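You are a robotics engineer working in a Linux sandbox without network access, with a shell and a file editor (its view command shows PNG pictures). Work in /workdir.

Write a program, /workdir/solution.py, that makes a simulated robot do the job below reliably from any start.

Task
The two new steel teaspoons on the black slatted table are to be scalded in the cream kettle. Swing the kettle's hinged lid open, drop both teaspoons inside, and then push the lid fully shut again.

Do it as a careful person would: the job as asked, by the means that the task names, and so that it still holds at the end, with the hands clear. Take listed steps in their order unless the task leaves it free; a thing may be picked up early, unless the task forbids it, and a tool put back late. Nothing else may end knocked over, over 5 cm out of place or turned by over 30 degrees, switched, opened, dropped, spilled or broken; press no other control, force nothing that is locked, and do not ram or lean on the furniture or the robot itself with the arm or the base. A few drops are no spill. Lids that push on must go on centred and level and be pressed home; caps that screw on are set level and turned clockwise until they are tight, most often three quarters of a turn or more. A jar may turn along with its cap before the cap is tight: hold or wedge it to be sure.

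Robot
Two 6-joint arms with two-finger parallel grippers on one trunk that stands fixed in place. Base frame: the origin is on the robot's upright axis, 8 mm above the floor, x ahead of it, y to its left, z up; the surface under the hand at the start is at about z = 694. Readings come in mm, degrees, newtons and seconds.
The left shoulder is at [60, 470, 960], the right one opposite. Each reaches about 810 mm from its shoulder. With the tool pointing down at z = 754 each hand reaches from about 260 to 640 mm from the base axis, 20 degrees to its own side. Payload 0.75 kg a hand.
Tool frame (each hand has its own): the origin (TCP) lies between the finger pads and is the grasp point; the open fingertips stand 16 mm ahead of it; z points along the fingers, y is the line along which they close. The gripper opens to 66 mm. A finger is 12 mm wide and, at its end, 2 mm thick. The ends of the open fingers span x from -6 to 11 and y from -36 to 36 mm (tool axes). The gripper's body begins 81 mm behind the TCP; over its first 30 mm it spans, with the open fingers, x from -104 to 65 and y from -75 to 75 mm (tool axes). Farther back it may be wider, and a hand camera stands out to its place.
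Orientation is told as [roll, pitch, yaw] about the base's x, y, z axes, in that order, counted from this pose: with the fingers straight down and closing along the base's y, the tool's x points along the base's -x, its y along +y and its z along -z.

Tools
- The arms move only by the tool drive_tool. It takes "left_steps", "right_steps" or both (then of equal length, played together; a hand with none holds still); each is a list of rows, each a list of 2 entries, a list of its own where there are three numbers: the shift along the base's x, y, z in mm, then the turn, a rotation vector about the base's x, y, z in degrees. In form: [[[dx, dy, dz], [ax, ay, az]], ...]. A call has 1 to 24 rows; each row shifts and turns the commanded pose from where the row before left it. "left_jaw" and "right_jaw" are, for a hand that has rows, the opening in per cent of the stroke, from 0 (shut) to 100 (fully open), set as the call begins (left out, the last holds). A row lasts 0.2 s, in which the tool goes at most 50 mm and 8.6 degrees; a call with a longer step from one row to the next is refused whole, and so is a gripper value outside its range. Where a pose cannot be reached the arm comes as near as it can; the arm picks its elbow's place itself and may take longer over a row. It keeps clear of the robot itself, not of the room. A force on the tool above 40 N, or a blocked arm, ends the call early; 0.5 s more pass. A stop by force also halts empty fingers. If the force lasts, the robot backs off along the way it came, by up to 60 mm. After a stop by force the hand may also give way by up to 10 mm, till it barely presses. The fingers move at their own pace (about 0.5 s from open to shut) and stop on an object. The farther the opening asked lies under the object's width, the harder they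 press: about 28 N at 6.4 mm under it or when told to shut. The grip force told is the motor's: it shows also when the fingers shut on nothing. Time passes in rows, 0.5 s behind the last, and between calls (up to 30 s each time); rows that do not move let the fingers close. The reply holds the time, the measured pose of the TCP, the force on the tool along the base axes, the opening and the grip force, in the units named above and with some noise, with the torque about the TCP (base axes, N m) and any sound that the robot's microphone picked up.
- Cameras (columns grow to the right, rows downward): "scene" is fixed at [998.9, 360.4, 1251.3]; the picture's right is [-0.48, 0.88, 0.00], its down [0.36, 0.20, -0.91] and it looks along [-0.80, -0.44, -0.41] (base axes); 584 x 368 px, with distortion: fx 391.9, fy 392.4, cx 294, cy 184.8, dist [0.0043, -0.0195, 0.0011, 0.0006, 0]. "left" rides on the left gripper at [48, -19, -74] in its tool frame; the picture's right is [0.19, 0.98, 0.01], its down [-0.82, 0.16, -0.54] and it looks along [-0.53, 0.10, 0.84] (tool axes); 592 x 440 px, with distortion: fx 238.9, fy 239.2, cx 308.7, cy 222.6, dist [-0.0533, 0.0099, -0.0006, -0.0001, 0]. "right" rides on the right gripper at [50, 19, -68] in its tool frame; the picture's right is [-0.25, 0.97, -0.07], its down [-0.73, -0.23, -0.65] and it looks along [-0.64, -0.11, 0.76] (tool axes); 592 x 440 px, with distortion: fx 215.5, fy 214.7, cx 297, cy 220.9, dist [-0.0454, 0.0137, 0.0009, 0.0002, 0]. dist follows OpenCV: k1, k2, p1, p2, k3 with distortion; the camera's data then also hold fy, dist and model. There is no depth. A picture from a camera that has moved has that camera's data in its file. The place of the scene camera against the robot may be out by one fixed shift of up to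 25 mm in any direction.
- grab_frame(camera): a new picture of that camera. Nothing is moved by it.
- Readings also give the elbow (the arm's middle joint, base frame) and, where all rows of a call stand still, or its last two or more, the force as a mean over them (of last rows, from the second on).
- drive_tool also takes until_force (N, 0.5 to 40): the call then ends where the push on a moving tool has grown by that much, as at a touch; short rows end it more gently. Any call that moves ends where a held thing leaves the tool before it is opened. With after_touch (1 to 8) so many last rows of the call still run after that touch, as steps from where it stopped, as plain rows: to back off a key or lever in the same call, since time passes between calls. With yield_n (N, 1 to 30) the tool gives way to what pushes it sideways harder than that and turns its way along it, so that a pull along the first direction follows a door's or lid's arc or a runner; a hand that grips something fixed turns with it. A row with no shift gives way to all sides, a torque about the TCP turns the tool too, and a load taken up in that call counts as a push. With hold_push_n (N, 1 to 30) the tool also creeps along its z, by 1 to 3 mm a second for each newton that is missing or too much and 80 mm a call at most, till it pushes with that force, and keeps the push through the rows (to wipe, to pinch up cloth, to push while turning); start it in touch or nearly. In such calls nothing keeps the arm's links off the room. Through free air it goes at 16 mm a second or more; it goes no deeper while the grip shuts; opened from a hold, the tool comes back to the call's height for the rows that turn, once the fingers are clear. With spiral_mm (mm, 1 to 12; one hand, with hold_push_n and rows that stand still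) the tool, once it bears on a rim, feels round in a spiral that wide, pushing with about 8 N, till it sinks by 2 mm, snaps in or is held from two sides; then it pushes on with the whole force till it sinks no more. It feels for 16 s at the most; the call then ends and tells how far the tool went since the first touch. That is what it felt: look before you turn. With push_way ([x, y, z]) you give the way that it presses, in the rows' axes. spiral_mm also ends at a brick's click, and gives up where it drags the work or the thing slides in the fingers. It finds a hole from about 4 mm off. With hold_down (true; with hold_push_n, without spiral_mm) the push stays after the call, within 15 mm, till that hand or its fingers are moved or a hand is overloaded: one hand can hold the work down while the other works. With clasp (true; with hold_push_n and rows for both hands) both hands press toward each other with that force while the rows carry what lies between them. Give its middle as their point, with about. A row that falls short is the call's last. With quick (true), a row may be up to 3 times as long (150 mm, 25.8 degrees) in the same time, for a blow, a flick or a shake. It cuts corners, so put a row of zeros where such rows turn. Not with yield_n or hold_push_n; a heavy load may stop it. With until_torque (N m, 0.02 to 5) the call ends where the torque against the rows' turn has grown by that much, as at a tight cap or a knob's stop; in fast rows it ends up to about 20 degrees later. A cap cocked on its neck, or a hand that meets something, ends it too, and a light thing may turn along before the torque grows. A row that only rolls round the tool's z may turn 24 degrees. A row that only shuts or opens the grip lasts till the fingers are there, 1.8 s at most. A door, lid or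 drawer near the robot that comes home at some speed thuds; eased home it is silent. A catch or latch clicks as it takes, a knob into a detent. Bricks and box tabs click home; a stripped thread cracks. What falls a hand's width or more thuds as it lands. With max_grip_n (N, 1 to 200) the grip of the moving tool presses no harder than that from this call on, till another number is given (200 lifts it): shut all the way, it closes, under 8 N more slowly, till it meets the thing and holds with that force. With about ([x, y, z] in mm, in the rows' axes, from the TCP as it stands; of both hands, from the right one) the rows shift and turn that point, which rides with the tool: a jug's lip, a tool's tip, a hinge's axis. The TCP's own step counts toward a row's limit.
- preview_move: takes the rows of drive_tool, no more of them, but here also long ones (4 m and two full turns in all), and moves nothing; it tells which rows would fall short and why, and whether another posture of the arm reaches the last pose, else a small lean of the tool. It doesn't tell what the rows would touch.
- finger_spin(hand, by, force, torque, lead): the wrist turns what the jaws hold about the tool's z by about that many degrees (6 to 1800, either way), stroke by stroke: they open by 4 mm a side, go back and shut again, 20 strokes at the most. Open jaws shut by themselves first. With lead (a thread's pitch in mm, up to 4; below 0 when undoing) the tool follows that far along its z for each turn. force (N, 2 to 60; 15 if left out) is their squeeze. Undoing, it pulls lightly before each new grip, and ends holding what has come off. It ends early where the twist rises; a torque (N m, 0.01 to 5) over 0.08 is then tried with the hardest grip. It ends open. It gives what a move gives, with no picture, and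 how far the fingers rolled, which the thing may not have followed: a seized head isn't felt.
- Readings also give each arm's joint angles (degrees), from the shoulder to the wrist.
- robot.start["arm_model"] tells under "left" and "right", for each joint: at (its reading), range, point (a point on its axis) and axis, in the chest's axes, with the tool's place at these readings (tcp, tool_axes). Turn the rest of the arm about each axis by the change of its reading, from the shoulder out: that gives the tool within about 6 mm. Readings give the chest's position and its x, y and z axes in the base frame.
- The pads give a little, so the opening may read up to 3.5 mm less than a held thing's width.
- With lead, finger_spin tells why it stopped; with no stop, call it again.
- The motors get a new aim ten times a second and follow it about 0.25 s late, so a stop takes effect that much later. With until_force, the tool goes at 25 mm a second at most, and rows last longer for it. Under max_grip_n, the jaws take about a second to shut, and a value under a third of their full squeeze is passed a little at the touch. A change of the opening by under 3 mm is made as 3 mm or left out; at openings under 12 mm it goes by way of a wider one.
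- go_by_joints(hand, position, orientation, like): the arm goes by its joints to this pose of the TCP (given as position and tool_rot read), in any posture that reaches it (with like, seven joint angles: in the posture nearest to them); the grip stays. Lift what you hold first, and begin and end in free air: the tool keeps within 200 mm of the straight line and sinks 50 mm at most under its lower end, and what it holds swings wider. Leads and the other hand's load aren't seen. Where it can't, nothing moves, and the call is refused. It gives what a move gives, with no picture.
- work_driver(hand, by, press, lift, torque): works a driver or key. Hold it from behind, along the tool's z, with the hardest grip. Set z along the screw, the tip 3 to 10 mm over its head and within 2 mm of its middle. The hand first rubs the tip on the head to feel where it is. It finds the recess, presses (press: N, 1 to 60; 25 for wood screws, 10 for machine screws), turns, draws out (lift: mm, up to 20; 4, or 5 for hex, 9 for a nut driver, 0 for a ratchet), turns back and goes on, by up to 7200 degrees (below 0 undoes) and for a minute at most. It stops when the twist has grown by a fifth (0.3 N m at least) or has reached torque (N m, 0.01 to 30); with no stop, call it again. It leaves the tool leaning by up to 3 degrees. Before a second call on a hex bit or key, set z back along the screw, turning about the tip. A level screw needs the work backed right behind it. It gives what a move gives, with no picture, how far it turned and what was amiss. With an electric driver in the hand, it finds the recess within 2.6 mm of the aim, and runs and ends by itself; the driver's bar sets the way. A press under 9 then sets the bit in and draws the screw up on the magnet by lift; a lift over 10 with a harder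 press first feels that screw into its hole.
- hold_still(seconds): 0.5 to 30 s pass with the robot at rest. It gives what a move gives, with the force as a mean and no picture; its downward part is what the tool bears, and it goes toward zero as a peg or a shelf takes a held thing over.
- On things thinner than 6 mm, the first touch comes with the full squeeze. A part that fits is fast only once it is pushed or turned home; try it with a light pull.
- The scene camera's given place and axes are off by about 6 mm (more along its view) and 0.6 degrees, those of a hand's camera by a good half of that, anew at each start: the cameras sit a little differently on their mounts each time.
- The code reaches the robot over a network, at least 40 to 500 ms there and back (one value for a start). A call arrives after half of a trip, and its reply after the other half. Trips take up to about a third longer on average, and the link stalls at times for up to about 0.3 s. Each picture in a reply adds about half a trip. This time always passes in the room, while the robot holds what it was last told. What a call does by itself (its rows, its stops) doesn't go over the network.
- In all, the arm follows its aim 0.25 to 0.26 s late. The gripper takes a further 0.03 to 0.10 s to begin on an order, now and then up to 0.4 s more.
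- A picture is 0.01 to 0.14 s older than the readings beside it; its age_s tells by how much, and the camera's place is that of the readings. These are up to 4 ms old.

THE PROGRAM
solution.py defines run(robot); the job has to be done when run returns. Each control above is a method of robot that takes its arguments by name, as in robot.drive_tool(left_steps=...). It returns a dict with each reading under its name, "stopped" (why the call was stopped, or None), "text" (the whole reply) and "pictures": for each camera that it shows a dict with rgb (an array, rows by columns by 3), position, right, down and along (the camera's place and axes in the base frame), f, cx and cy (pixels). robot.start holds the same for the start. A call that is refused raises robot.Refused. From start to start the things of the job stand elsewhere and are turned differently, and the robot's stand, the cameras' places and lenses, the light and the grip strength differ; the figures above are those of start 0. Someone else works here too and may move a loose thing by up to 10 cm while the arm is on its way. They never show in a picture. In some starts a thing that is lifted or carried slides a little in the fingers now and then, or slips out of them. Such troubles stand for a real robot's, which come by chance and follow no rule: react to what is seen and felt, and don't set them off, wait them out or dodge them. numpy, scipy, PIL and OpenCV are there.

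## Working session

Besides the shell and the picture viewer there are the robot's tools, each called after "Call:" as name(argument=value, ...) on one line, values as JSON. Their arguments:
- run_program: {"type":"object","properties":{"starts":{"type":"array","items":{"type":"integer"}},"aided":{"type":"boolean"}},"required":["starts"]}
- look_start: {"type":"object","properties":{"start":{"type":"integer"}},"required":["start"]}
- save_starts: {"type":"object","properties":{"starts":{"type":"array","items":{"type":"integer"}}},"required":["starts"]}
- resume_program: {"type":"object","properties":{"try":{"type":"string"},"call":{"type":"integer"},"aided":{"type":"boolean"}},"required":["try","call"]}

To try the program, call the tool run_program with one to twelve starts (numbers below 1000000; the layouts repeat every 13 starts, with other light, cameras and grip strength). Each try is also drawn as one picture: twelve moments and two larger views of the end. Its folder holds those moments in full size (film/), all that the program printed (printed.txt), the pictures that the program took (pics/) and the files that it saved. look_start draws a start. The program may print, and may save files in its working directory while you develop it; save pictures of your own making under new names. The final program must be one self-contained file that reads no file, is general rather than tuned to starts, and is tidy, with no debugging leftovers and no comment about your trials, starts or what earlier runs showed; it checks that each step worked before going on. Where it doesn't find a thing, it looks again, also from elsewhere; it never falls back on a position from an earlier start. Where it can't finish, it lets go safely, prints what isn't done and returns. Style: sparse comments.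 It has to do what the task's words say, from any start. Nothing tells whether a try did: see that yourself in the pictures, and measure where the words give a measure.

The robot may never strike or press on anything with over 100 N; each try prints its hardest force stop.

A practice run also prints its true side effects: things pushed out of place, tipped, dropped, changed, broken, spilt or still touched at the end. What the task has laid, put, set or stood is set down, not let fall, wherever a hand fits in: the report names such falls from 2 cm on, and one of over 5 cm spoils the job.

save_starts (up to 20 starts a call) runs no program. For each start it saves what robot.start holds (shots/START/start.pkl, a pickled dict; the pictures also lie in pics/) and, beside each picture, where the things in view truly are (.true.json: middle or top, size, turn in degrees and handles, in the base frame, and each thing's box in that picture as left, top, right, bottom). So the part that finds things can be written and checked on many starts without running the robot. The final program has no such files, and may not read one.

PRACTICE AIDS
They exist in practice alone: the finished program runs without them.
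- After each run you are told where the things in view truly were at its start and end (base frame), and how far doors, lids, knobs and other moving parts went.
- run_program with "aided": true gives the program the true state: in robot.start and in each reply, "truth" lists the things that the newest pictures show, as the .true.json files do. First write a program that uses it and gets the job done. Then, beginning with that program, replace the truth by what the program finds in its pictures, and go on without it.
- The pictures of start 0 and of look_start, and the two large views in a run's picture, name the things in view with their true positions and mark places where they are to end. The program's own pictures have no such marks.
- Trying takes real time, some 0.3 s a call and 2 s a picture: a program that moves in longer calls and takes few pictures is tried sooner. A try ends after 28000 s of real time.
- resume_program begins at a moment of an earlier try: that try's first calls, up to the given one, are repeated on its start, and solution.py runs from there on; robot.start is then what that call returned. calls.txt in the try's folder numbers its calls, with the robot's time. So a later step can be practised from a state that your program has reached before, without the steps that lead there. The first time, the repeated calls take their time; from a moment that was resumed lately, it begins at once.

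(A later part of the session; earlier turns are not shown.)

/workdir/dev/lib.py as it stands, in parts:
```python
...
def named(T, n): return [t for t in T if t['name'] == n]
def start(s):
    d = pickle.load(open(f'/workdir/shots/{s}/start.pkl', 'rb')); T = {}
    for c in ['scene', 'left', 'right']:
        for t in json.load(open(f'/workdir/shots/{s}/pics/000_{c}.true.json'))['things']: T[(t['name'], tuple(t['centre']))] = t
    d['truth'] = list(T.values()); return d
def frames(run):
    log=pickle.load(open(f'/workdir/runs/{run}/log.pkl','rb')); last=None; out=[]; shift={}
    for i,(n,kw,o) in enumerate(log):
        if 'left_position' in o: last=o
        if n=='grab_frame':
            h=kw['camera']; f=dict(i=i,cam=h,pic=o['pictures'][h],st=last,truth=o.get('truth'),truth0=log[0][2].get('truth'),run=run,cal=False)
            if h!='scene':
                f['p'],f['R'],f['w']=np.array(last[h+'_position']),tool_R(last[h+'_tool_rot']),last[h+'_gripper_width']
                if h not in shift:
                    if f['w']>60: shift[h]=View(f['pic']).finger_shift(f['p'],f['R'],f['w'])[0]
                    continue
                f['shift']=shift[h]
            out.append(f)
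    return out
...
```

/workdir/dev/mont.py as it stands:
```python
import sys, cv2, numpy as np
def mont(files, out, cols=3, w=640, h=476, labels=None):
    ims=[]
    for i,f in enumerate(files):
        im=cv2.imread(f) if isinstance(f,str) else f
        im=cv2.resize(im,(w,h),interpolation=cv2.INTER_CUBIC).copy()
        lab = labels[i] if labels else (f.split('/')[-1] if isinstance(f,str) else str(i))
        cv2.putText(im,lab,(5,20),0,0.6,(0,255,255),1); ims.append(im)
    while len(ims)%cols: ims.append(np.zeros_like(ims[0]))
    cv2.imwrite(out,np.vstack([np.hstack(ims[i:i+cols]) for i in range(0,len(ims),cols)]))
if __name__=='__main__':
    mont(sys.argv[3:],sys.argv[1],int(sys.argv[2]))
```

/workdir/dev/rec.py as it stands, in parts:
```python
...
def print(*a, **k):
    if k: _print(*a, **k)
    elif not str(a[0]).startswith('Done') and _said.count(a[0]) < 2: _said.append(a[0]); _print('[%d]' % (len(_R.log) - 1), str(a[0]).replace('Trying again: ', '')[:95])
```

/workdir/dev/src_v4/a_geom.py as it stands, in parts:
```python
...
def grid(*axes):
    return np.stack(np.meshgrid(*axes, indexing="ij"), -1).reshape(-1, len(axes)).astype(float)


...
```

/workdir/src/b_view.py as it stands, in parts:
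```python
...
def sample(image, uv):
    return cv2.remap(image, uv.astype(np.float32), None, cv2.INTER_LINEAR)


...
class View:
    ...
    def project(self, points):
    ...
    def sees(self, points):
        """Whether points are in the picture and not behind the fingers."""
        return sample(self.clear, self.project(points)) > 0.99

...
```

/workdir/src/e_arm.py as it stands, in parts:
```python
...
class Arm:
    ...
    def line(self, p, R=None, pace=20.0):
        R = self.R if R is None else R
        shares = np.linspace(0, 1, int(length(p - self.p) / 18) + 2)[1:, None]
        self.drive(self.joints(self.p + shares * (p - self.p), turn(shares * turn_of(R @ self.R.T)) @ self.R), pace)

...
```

Call:
save_starts(starts=[1000,1001,1002,1003,1004,1005,1006,1007,1008,1009,1010,1011,1012,1013,1014,1015,1016,1017,1018,84])

```text
shots/1000: start.pkl, pics/000_scene.true.json, pics/000_right.true.json, pics/000_left.true.json
shots/1001: start.pkl, pics/000_scene.true.json, pics/000_right.true.json, pics/000_left.true.json
shots/1002: start.pkl, pics/000_scene.true.json, pics/000_right.true.json, pics/000_left.true.json
shots/1003: start.pkl, pics/000_scene.true.json, pics/000_right.true.json, pics/000_left.true.json
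shots/1004: start.pkl, pics/000_scene.true.json, pics/000_right.true.json, pics/000_left.true.json
shots/1005: start.pkl, pics/000_scene.true.json, pics/000_right.true.json, pics/000_left.true.json
shots/1006: start.pkl, pics/000_scene.true.json, pics/000_right.true.json, pics/000_left.true.json
shots/1007: start.pkl, pics/000_scene.true.json, pics/000_right.true.json, pics/000_left.true.json
shots/1008: start.pkl, pics/000_scene.true.json, pics/000_right.true.json, pics/000_left.true.json
shots/1009: start.pkl, pics/000_scene.true.json, pics/000_right.true.json, pics/000_left.true.json
shots/1010: start.pkl, pics/000_scene.true.json, pics/000_right.true.json, pics/000_left.true.json
shots/1011: start.pkl, pics/000_scene.true.json, pics/000_right.true.json, pics/000_left.true.json
shots/1012: start.pkl, pics/000_scene.true.json, pics/000_right.true.json, pics/000_left.true.json
shots/1013: start.pkl, pics/000_scene.true.json, pics/000_right.true.json, pics/000_left.true.json
shots/1014: start.pkl, pics/000_scene.true.json, pics/000_right.true.json, pics/000_left.true.json
shots/1015: start.pkl, pics/000_scene.true.json, pics/000_right.true.json, pics/000_left.true.json
shots/1016: start.pkl, pics/000_scene.true.json, pics/000_right.true.json, pics/000_left.true.json
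shots/1017: start.pkl, pics/000_scene.true.json, pics/000_right.true.json, pics/000_left.true.json
shots/1018: start.pkl, pics/000_scene.true.json, pics/000_right.true.json, pics/000_left.true.json
shots/84: start.pkl, pics/000_scene.true.json, pics/000_right.true.json, pics/000_left.true.json
```

```bash
cd /workdir; ls shots | wc -l; cat shots/84/pics/000_scene.true.json | head -c 1500; df -h . | tail -1
```

```text
60
{"time_s": 0.0, "things": [{"name": "kettle lid", "centre": [453.0, 166.0, 907.0], "handles": [[439.0, 157.0, 930.0]], "moves": "turns", "axis": [-0.52, 0.85, 0.0], "pivot": [503.0, 196.0, 907.0], "now": -0.0, "shut_open": [0.0, 82.0], "box": [301, 208, 371, 239]}, {"name": "teaspoon", "centre": [342.0, 273.0, 715.0], "size": [140.0, 29.0, 14.0], "yaw": 19.0, "tilt": 0, "foot_top_z": [708.0, 722.0], "handles": [[324.0, 267.0, 715.0]], "box": [383, 299, 414, 327]}, {"name": "kettle", "centre": [477.0, 180.0, 806.0], "size": [219.0, 156.0, 196.0], "yaw": 32.0, "tilt": 0, "foot_top_z": [708.0, 904.0], "handles": [[557.0, 229.0, 821.0]], "box": [291, 218, 380, 357]}, {"name": "teaspoon", "centre": [226.0, 393.0, 715.0], "size": [140.0, 29.0, 14.0], "yaw": 3.0, "tilt": 0, "foot_top_z": [708.0, 722.0], "handles": [[206.0, 392.0, 715.0]], "box": [445, 283, 464, 306]}, {"name": "sauce ladle sleeve", "centre": [464.0, 520.0, 715.0], "corners": [[555.0, 593.0, 709.0], [539.0, 609.0, 709.0], [360.0, 467.0, 719.0], [410.0, 416.0, 708.0]], "top_z": 741.0, "box": [480, 313, 586, 376]}]}/dev/vda        252G  9.3G   72G  12% /
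```

Call:
save_starts(starts=[1019,1020,1021,1022,1023,1024,1025,1026,1027,1028,1029,1030,1031,1032,1033,1034,1035,1036,1037,1038])

```text
shots/1019: start.pkl, pics/000_scene.true.json, pics/000_right.true.json, pics/000_left.true.json
shots/1020: start.pkl, pics/000_scene.true.json, pics/000_right.true.json, pics/000_left.true.json
shots/1021: start.pkl, pics/000_scene.true.json, pics/000_right.true.json, pics/000_left.true.json
shots/1022: start.pkl, pics/000_scene.true.json, pics/000_right.true.json, pics/000_left.true.json
shots/1023: start.pkl, pics/000_scene.true.json, pics/000_right.true.json, pics/000_left.true.json
shots/1024: start.pkl, pics/000_scene.true.json, pics/000_right.true.json, pics/000_left.true.json
shots/1025: start.pkl, pics/000_scene.true.json, pics/000_right.true.json, pics/000_left.true.json
shots/1026: start.pkl, pics/000_scene.true.json, pics/000_right.true.json, pics/000_left.true.json
shots/1027: start.pkl, pics/000_scene.true.json, pics/000_right.true.json, pics/000_left.true.json
shots/1028: start.pkl, pics/000_scene.true.json, pics/000_right.true.json, pics/000_left.true.json
shots/1029: start.pkl, pics/000_scene.true.json, pics/000_right.true.json, pics/000_left.true.json
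shots/1030: start.pkl, pics/000_scene.true.json, pics/000_right.true.json, pics/000_left.true.json
shots/1031: start.pkl, pics/000_scene.true.json, pics/000_right.true.json, pics/000_left.true.json
shots/1032: start.pkl, pics/000_scene.true.json, pics/000_right.true.json, pics/000_left.true.json
shots/1033: start.pkl, pics/000_scene.true.json, pics/000_right.true.json, pics/000_left.true.json
shots/1034: start.pkl, pics/000_scene.true.json, pics/000_right.true.json, pics/000_left.true.json
shots/1035: start.pkl, pics/000_scene.true.json, pics/000_right.true.json, pics/000_left.true.json
shots/1036: start.pkl, pics/000_scene.true.json, pics/000_right.true.json, pics/000_left.true.json
shots/1037: start.pkl, pics/000_scene.true.json, pics/000_right.true.json, pics/000_left.true.json
shots/1038: start.pkl, pics/000_scene.true.json, pics/000_right.true.json, pics/000_left.true.json
```

Call:
save_starts(starts=[1039,1040,1041,1042,1043,1044,1045,1046,1047,1048,1049,1050,1051,1052,1053,1054,1055,1056,1057,1058])

```text
shots/1039: start.pkl, pics/000_scene.true.json, pics/000_right.true.json, pics/000_left.true.json
shots/1040: start.pkl, pics/000_scene.true.json, pics/000_right.true.json, pics/000_left.true.json
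shots/1041: start.pkl, pics/000_scene.true.json, pics/000_right.true.json, pics/000_left.true.json
shots/1042: start.pkl, pics/000_scene.true.json, pics/000_right.true.json, pics/000_left.true.json
shots/1043: start.pkl, pics/000_scene.true.json, pics/000_right.true.json, pics/000_left.true.json
shots/1044: start.pkl, pics/000_scene.true.json, pics/000_right.true.json, pics/000_left.true.json
shots/1045: start.pkl, pics/000_scene.true.json, pics/000_right.true.json, pics/000_left.true.json
shots/1046: start.pkl, pics/000_scene.true.json, pics/000_right.true.json, pics/000_left.true.json
shots/1047: start.pkl, pics/000_scene.true.json, pics/000_right.true.json, pics/000_left.true.json
shots/1048: start.pkl, pics/000_scene.true.json, pics/000_right.true.json, pics/000_left.true.json
shots/1049: start.pkl, pics/000_scene.true.json, pics/000_right.true.json, pics/000_left.true.json
shots/1050: start.pkl, pics/000_scene.true.json, pics/000_right.true.json, pics/000_left.true.json
shots/1051: start.pkl, pics/000_scene.true.json, pics/000_right.true.json, pics/000_left.true.json
shots/1052: start.pkl, pics/000_scene.true.json, pics/000_right.true.json, pics/000_left.true.json
shots/1053: start.pkl, pics/000_scene.true.json, pics/000_right.true.json, pics/000_left.true.json
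shots/1054: start.pkl, pics/000_scene.true.json, pics/000_right.true.json, pics/000_left.true.json
shots/1055: start.pkl, pics/000_scene.true.json, pics/000_right.true.json, pics/000_left.true.json
shots/1056: start.pkl, pics/000_scene.true.json, pics/000_right.true.json, pics/000_left.true.json
shots/1057: start.pkl, pics/000_scene.true.json, pics/000_right.true.json, pics/000_left.true.json
shots/1058: start.pkl, pics/000_scene.true.json, pics/000_right.true.json, pics/000_left.true.json
```

Call:
save_starts(starts=[1059,1060,1061,1062,1063,1064,1065,1066,1067,1068,1069,1070,1071,1072,1073,1074,1075,1076,1077,1078])

```text
shots/1059: start.pkl, pics/000_scene.true.json, pics/000_right.true.json, pics/000_left.true.json
shots/1060: start.pkl, pics/000_scene.true.json, pics/000_right.true.json, pics/000_left.true.json
shots/1061: start.pkl, pics/000_scene.true.json, pics/000_right.true.json, pics/000_left.true.json
shots/1062: start.pkl, pics/000_scene.true.json, pics/000_right.true.json, pics/000_left.true.json
shots/1063: start.pkl, pics/000_scene.true.json, pics/000_right.true.json, pics/000_left.true.json
shots/1064: start.pkl, pics/000_scene.true.json, pics/000_right.true.json, pics/000_left.true.json
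shots/1065: start.pkl, pics/000_scene.true.json, pics/000_right.true.json, pics/000_left.true.json
shots/1066: start.pkl, pics/000_scene.true.json, pics/000_right.true.json, pics/000_left.true.json
shots/1067: start.pkl, pics/000_scene.true.json, pics/000_right.true.json, pics/000_left.true.json
shots/1068: start.pkl, pics/000_scene.true.json, pics/000_right.true.json, pics/000_left.true.json
shots/1069: start.pkl, pics/000_scene.true.json, pics/000_right.true.json, pics/000_left.true.json
shots/1070: start.pkl, pics/000_scene.true.json, pics/000_right.true.json, pics/000_left.true.json
shots/1071: start.pkl, pics/000_scene.true.json, pics/000_right.true.json, pics/000_left.true.json
shots/1072: start.pkl, pics/000_scene.true.json, pics/000_right.true.json, pics/000_left.true.json
shots/1073: start.pkl, pics/000_scene.true.json, pics/000_right.true.json, pics/000_left.true.json
shots/1074: start.pkl, pics/000_scene.true.json, pics/000_right.true.json, pics/000_left.true.json
shots/1075: start.pkl, pics/000_scene.true.json, pics/000_right.true.json, pics/000_left.true.json
shots/1076: start.pkl, pics/000_scene.true.json, pics/000_right.true.json, pics/000_left.true.json
shots/1077: start.pkl, pics/000_scene.true.json, pics/000_right.true.json, pics/000_left.true.json
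shots/1078: start.pkl, pics/000_scene.true.json, pics/000_right.true.json, pics/000_left.true.json
```

Call:
save_starts(starts=[1306,1319,1332,1345,1358,1371,1384,1397,1410,1423,1436,1449,1462,1475,1488,1501,1514,1527,1540,1553])

```text
shots/1306: start.pkl, pics/000_scene.true.json, pics/000_right.true.json, pics/000_left.true.json
shots/1319: start.pkl, pics/000_scene.true.json, pics/000_right.true.json, pics/000_left.true.json
shots/1332: start.pkl, pics/000_scene.true.json, pics/000_right.true.json, pics/000_left.true.json
shots/1345: start.pkl, pics/000_scene.true.json, pics/000_right.true.json, pics/000_left.true.json
shots/1358: start.pkl, pics/000_scene.true.json, pics/000_right.true.json, pics/000_left.true.json
shots/1371: start.pkl, pics/000_scene.true.json, pics/000_right.true.json, pics/000_left.true.json
shots/1384: start.pkl, pics/000_scene.true.json, pics/000_right.true.json, pics/000_left.true.json
shots/1397: start.pkl, pics/000_scene.true.json, pics/000_right.true.json, pics/000_left.true.json
shots/1410: start.pkl, pics/000_scene.true.json, pics/000_right.true.json, pics/000_left.true.json
shots/1423: start.pkl, pics/000_scene.true.json, pics/000_right.true.json, pics/000_left.true.json
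shots/1436: start.pkl, pics/000_scene.true.json, pics/000_right.true.json, pics/000_left.true.json
shots/1449: start.pkl, pics/000_scene.true.json, pics/000_right.true.json, pics/000_left.true.json
shots/1462: start.pkl, pics/000_scene.true.json, pics/000_right.true.json, pics/000_left.true.json
shots/1475: start.pkl, pics/000_scene.true.json, pics/000_right.true.json, pics/000_left.true.json
shots/1488: start.pkl, pics/000_scene.true.json, pics/000_right.true.json, pics/000_left.true.json
shots/1501: start.pkl, pics/000_scene.true.json, pics/000_right.true.json, pics/000_left.true.json
shots/1514: start.pkl, pics/000_scene.true.json, pics/000_right.true.json, pics/000_left.true.json
shots/1527: start.pkl, pics/000_scene.true.json, pics/000_right.true.json, pics/000_left.true.json
shots/1540: start.pkl, pics/000_scene.true.json, pics/000_right.true.json, pics/000_left.true.json
shots/1553: start.pkl, pics/000_scene.true.json, pics/000_right.true.json, pics/000_left.true.json
```

```bash
cd /workdir/dev; cat > t64.py <<'E'
from lib import *
S=sorted(int(os.path.basename(d)) for d in glob.glob('/workdir/shots/*'))
for L in range(13):
    rows=[]
    for s in S:
        if s%13==L:
            d=start(s); k=named(d['truth'],'kettle')
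            rows.append((s,*(k[0]['centre'][:2] if k else (0,0)),k[0]['yaw'] if k else 0))
    R=np.array(rows); m=np.median(R[:,1:],0)
    print(L,len(R),m,[r for r in rows if np.abs(r[1:]-m).max()>3])
E
python t64.py
```

```text
0 10 [441. -90. 123.] []
1 9 [ 391. -154.   32.] []
2 9 [ 509. -258.   75.] []
3 9 [ 478.  -62. -104.] []
4 9 [ 493. -229.   97.] []
5 9 [488. -40. -90.] []
6 30 [ 465. -210.  -13.] [(84, 477.0, 180.0, 32.0)]
7 9 [375. -54. 160.] []
8 9 [ 530. -118. -118.] []
9 9 [ 380. -179.  -18.] []
10 9 [ 454. -174.   82.] []
11 9 [ 390. -247. -176.] []
12 10 [ 409. -217.  -89.] []
```

```bash
cd /workdir/dev; cat ../src/c_kettle.py; grep -n "TABLE_FRONT\|_AREA\|SPOON_REACH\|likely" ../src/*.py | cut -c1-150; cat > t65.py <<'E'
from lib import *
ims=[]
for s in list(range(1001,1014))+[84]:
    d=start(s); z=named(d['truth'],'kettle')[0]['foot_top_z'][0]
    xs,ys=np.arange(900,-100,-4.),np.arange(800,-900,-4.)
    P=grid(xs,ys,[z]).reshape(len(xs),len(ys),3); im=np.zeros(P.shape,np.float32)
    for c in('scene','right','left'):
        v=View(d['pictures'][c])
        if c!='scene': v.clear[200:]=0
        ok=v.sees(P)&((P-v.p)@v.R[:,2]>10); im[ok]=sample(v.rgb,v.project(P))[ok]
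    im=(255*(im/255)**.5).astype(np.uint8)[:,:,::-1].copy()
    cv2.line(im,(0,(900-280)//4),(500,(900-280)//4),(0,0,255)); cv2.putText(im,str(s%13),(5,20),0,.6,(0,255,255),1)
    ims.append(im)
ims.append(ims[0]*0)
cv2.imwrite('m1.png',np.vstack([np.hstack(ims[i:i+3]) for i in range(0,15,3)]))
E
python t65.py
```

```text
# The kettle, in its own axes: x from its middle toward the handle

HINGE = np.array([60.4, 0.0, 199.0])
KNOB = np.array([-14.1, 0.0, 222.0])
RIM = 197.0
CHANCE = 0.12
LID_AJAR, LID_OPEN = 18.0, 82.0
# The angles at which the lid can rest.
LID_DOWN, LID_UP = (0.0,), (LID_OPEN, 79.0, 76.0)


class Kettle:
    def __init__(self, x, y, yaw, lid=0.0):
        self.p, self.yaw, self.lid = np.array([x, y, 0.0]), yaw, lid
        self.R, self.open = about("z", yaw), bool(lid > 60)

    def apart(self, other):
        """How far it stands from another place, a turn counting as at its wall."""
        return max(length(self.p - other.p), 1.4 * abs(wrap(self.yaw - other.yaw)))

    def at(self, place):
        return Kettle(*place[:2], self.yaw, self.lid)

    def with_lid(self, angle):
        return Kettle(*self.p[:2], self.yaw, angle)

    def toward(self, other, share):
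        x, y, _ = self.p + share * (other.p - self.p)
        return Kettle(x, y, self.yaw + share * wrap(other.yaw - self.yaw), self.lid)

    def lid_axes(self, angle):
        return self.R @ about("y", angle)

    def on_lid(self, point, angle):
        return self.p + self.R @ HINGE + self.lid_axes(angle) @ (point - HINGE)

    def from_body(self, points):
        q = (points - self.p) @ self.R
        radius, z = length(q[..., :2]), q[..., 2]
        wall = from_segment(np.stack([radius, z], -1), [78, 0], [55, RIM - 3]) - 4
        switch = heading(-62.0)
        return np.minimum.reduce([
            np.where((radius < 70) & (z < 80), -1, wall),
            from_segment(q, [-60, 0, 180], [-70, 0, 184]) - 15,
            from_segment(q, [66, 0, 178], [112, 0, 174]) - 13,
            from_segment(q, [118, 0, 170], [125, 0, 45]) - 14,
            from_segment(q, 80 * switch + 22 * UP, 108 * switch + 22 * UP) - 18])

    def from_lid(self, points, angle):
        q = ((points - self.p) @ self.R - HINGE) @ about("y", angle) + HINGE
        beside = np.maximum(np.maximum(length(q[..., :2]) - 53, -40 - q[..., 0]), 0)
        return np.minimum(np.hypot(beside, q[..., 2] - 203) - 7, length(q - KNOB) - 11)

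    def distance(self, points):
        return np.minimum(self.from_body(points), self.from_lid(points, self.lid))

    def hide_in(self, view):
        circle = heading(np.arange(0, 360, 15))
        parts = [np.vstack([84 * circle, 64 * circle + 203 * UP, [-88, 0, RIM]]) @ self.R.T + self.p,
                 np.array([self.on_lid(point, self.lid) for point in [*(62 * circle + 200 * UP), KNOB]])]
        for part in parts:
            uv = view.project(part[(part - view.p) @ view.R[:, 2] > 20])
            if len(uv) > 2:
                cv2.fillConvexPoly(view.clear, cv2.convexHull(uv.astype(np.int32)), 0)
        view.fields.clear()


def top_outline(lid):
    """The spout, the hinge and the lid with its knob at that angle, and the mouth where the lid is off it."""
    def ring(radius, angles, middle):
        return heading(angles) * np.reshape(radius, (-1, 1)) + middle

    a = np.linspace(-38, 38, 25)
    outer, inner = np.exp(-(a / 14.6) ** 2), np.exp(-(a / 16.7) ** 2)
    fixed = [ring(57.3 + 26.4 * outer, 180 + a, np.outer(199 - 5.4 * outer, UP)),
             ring(56.9 + 19.7 * inner, 180 + a, RIM * UP),
             np.linspace([58.1, -13, 198], [58.1, 13, 198], 6)]
    if lid > 20:
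        fixed.append(ring(57.3, np.linspace(-138, 138, 50), RIM * UP))
    moving = [ring(58.4, np.linspace(-138, 138, 50), [-1.4, 0, 199.8]),
              ring(10.3, np.linspace(0, 360, 25), KNOB + 2 * UP),
              np.linspace([-44.3, -33, 200.4], [-44.3, 33, 200.4], 14)]
    return segments(fixed + [(line - HINGE) @ about("y", -lid) + HINGE for line in moving])


def body_support(view, places, blur):
    to_camera = view.p[:2] - places[:, :2]
    slope = (58.5 - 78.8) / 180
    half = np.degrees(np.arccos(np.clip((78.8 + slope * view.p[2]) / length(to_camera).mean(), -1, 0.99)))
    arc = heading(np.linspace(-half, half, 18))
    foot, top = 78.8 * arc + 17.3 * UP, 58.5 * arc + RIM * UP
    facing = np.column_stack([places[:, :2], bearing(to_camera), places[:, 3]])
    lines = segments([foot, top, np.linspace(foot[0], top[0], 15), np.linspace(foot[-1], top[-1], 15)])
    return view.support(*(placed(points, facing) for points in lines), blur, CHANCE) * min(1, half / 70) ** 2


def handle_support(view, places, blur):
    lines = segments([np.linspace([66, 0, 178.7], [102, 0, 178.7], 8), np.linspace([120.6, 0, 150], [124.5, 0, 75], 9)])
    starts, ends = (placed(points, places) for points in lines)
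    sight = view.p - starts
    beside = 9.6 * unit(np.cross(ends - starts, sight))
    to_axis = places[:, None, :2] - starts[..., :2]
    share = np.clip((to_axis * sight[..., :2]).sum(-1) / length(sight[..., :2]) ** 2, 0, 1)[..., None]
    hidden = (length(share * sight[..., :2] - to_axis) < 65) & ((starts + 0.5 * share * sight)[..., 2] < RIM)
    return np.hstack([~hidden * view.support(starts + side, ends + side, blur, CHANCE) for side in (beside, -beside)])


def kettle_score(view, places, lid, blur):
    top = view.support(*(placed(points, places) for points in top_outline(lid)), blur, CHANCE)
    return np.hstack([top, body_support(view, places, blur), handle_support(view, places, blur)]).sum(1) / 230


def find_kettle(view, middle, reach, yaws, lid_states, trust=0.0):
    """The best fit of the kettle's outline: its score, its x, y, yaw and height, and the lid's angle."""
    def surprise(rows):
        return ((rows - [*middle[:2], np.mean(yaws), 0]) / [80, 80, 50, 70]) ** 2 @ [trust, trust, trust, 1 + 4 * trust]

    def refined(place, lid, blur, step):
        place, score = climb(lambda rows: kettle_score(view, rows, lid, blur) - surprise(rows), place, step, 3)
        return score, place, lid

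    wide = view.blur_for(3.0, [*middle[:2], RIM])
    spots = grid(middle[0] + span(reach[0], 4), middle[1] + span(reach[1], 4), [0], [0])
    rim = segments([57.5 * heading(np.linspace(0, 360, 61)) + 199 * UP])
    roundness = in_batches(lambda rows: body_support(view, rows, wide).sum(1)
                           + view.support(*(placed(points, rows) for points in rim), wide).sum(1), spots)
    tries = (spots[np.argsort(-roundness)[:80], None] + grid([0], [0], yaws, [0])).reshape(-1, 4)
    fits = []
    for lids in lid_states:
        places = tries[np.argsort(-in_batches(lambda rows: kettle_score(view, rows, lids[0], wide), tries))]
        for _ in range(5):
            fits += [refined(refined(places[0], lid, wide, 2.0)[1], lid, 0.6, 1.0) for lid in lids]
            away = places - places[0]
            places = places[np.maximum(length(away[:, :2]), np.abs(wrap(away[:, 2]))) > 12]
            if not len(places):
                break
    return best_first(fits)[0]


def fit_near(view, kettle, lids):
    return find_kettle(view, kettle.p, [16, 16], kettle.yaw + span(8, 4), [lids], 1.0)


def refit(view, kettle, lids):
    """The fit near its last place, unless there is a clearly better one farther off."""
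    near = fit_near(view, kettle, lids)
    far = find_kettle(view, kettle.p, [128, 128], kettle.yaw + span(12, 6), [lids])
    return far if far[0] > max(near[0] + 0.03, KETTLE_SEEN) else near
../src/e_arm.py:8:TABLE_FRONT, CLUTTER_HEIGHT = 280.0, 40.0
../src/e_arm.py:219:            high, off_table = np.maximum([z - max(p[2], self.p[2]), TABLE_FRONT + 40 - x], 0)
../src/f_plan.py:133:        if goal.p[0] < min(kettle.p[0], TABLE_FRONT + 80) or min(room) < room[0] - 1:
../src/f_plan.py:222:    places = grid(np.arange(TABLE_FRONT + 30, 500, 20), span(200, 20), np.arange(-180, 180, 15))
../src/f_plan.py:224:    room = np.minimum(kettle.distance(spoon) - 20, spoon[..., 0] - TABLE_FRONT + 10)
../src/g_rig.py:6:KETTLE_AREA = [470, -60], [200, 360]
../src/g_rig.py:7:SPOON_AREA = [430, 20], [230, 460]
../src/g_rig.py:8:SPOON_REACH = 630.0
../src/g_rig.py:24:        self.spoons, self.clutter, self.likely = [], np.zeros((0, 3)), np.array([400, 0, 0])
../src/g_rig.py:141:        score, place, lid = find_kettle(scene, *KETTLE_AREA, EVERY_WAY, EITHER_LID)
../src/g_rig.py:210:        return [(score, place) for score, place in found if score > SPOON_GLIMPSED and place[0] < SPOON_REACH]
../src/g_rig.py:213:        """Look over the table till that many teaspoons have shown clearly, and list the likely ones."""
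../src/g_rig.py:218:        seen, self.clutter = [self.spoons_in(self.scene_view(), *SPOON_AREA)], np.zeros((0, 3))
../src/g_rig.py:219:        cells = grid(np.arange(260, SPOON_REACH, 30), span(450, 30), [0])
../src/g_rig.py:220:        need = 1 / (1 + (length(cells - self.likely) / 300) ** 4)
../src/g_rig.py:227:            seen.append(self.spoons_in(view, *SPOON_AREA))
../src/g_rig.py:229:            self.clutter = np.vstack([self.clutter, pale_things(view, *SPOON_AREA)])
../src/h_job.py:40:                arm.hold, arm.load, self.spoons, self.likely = None, (), [], arm.p * [1, 1, 0]
```

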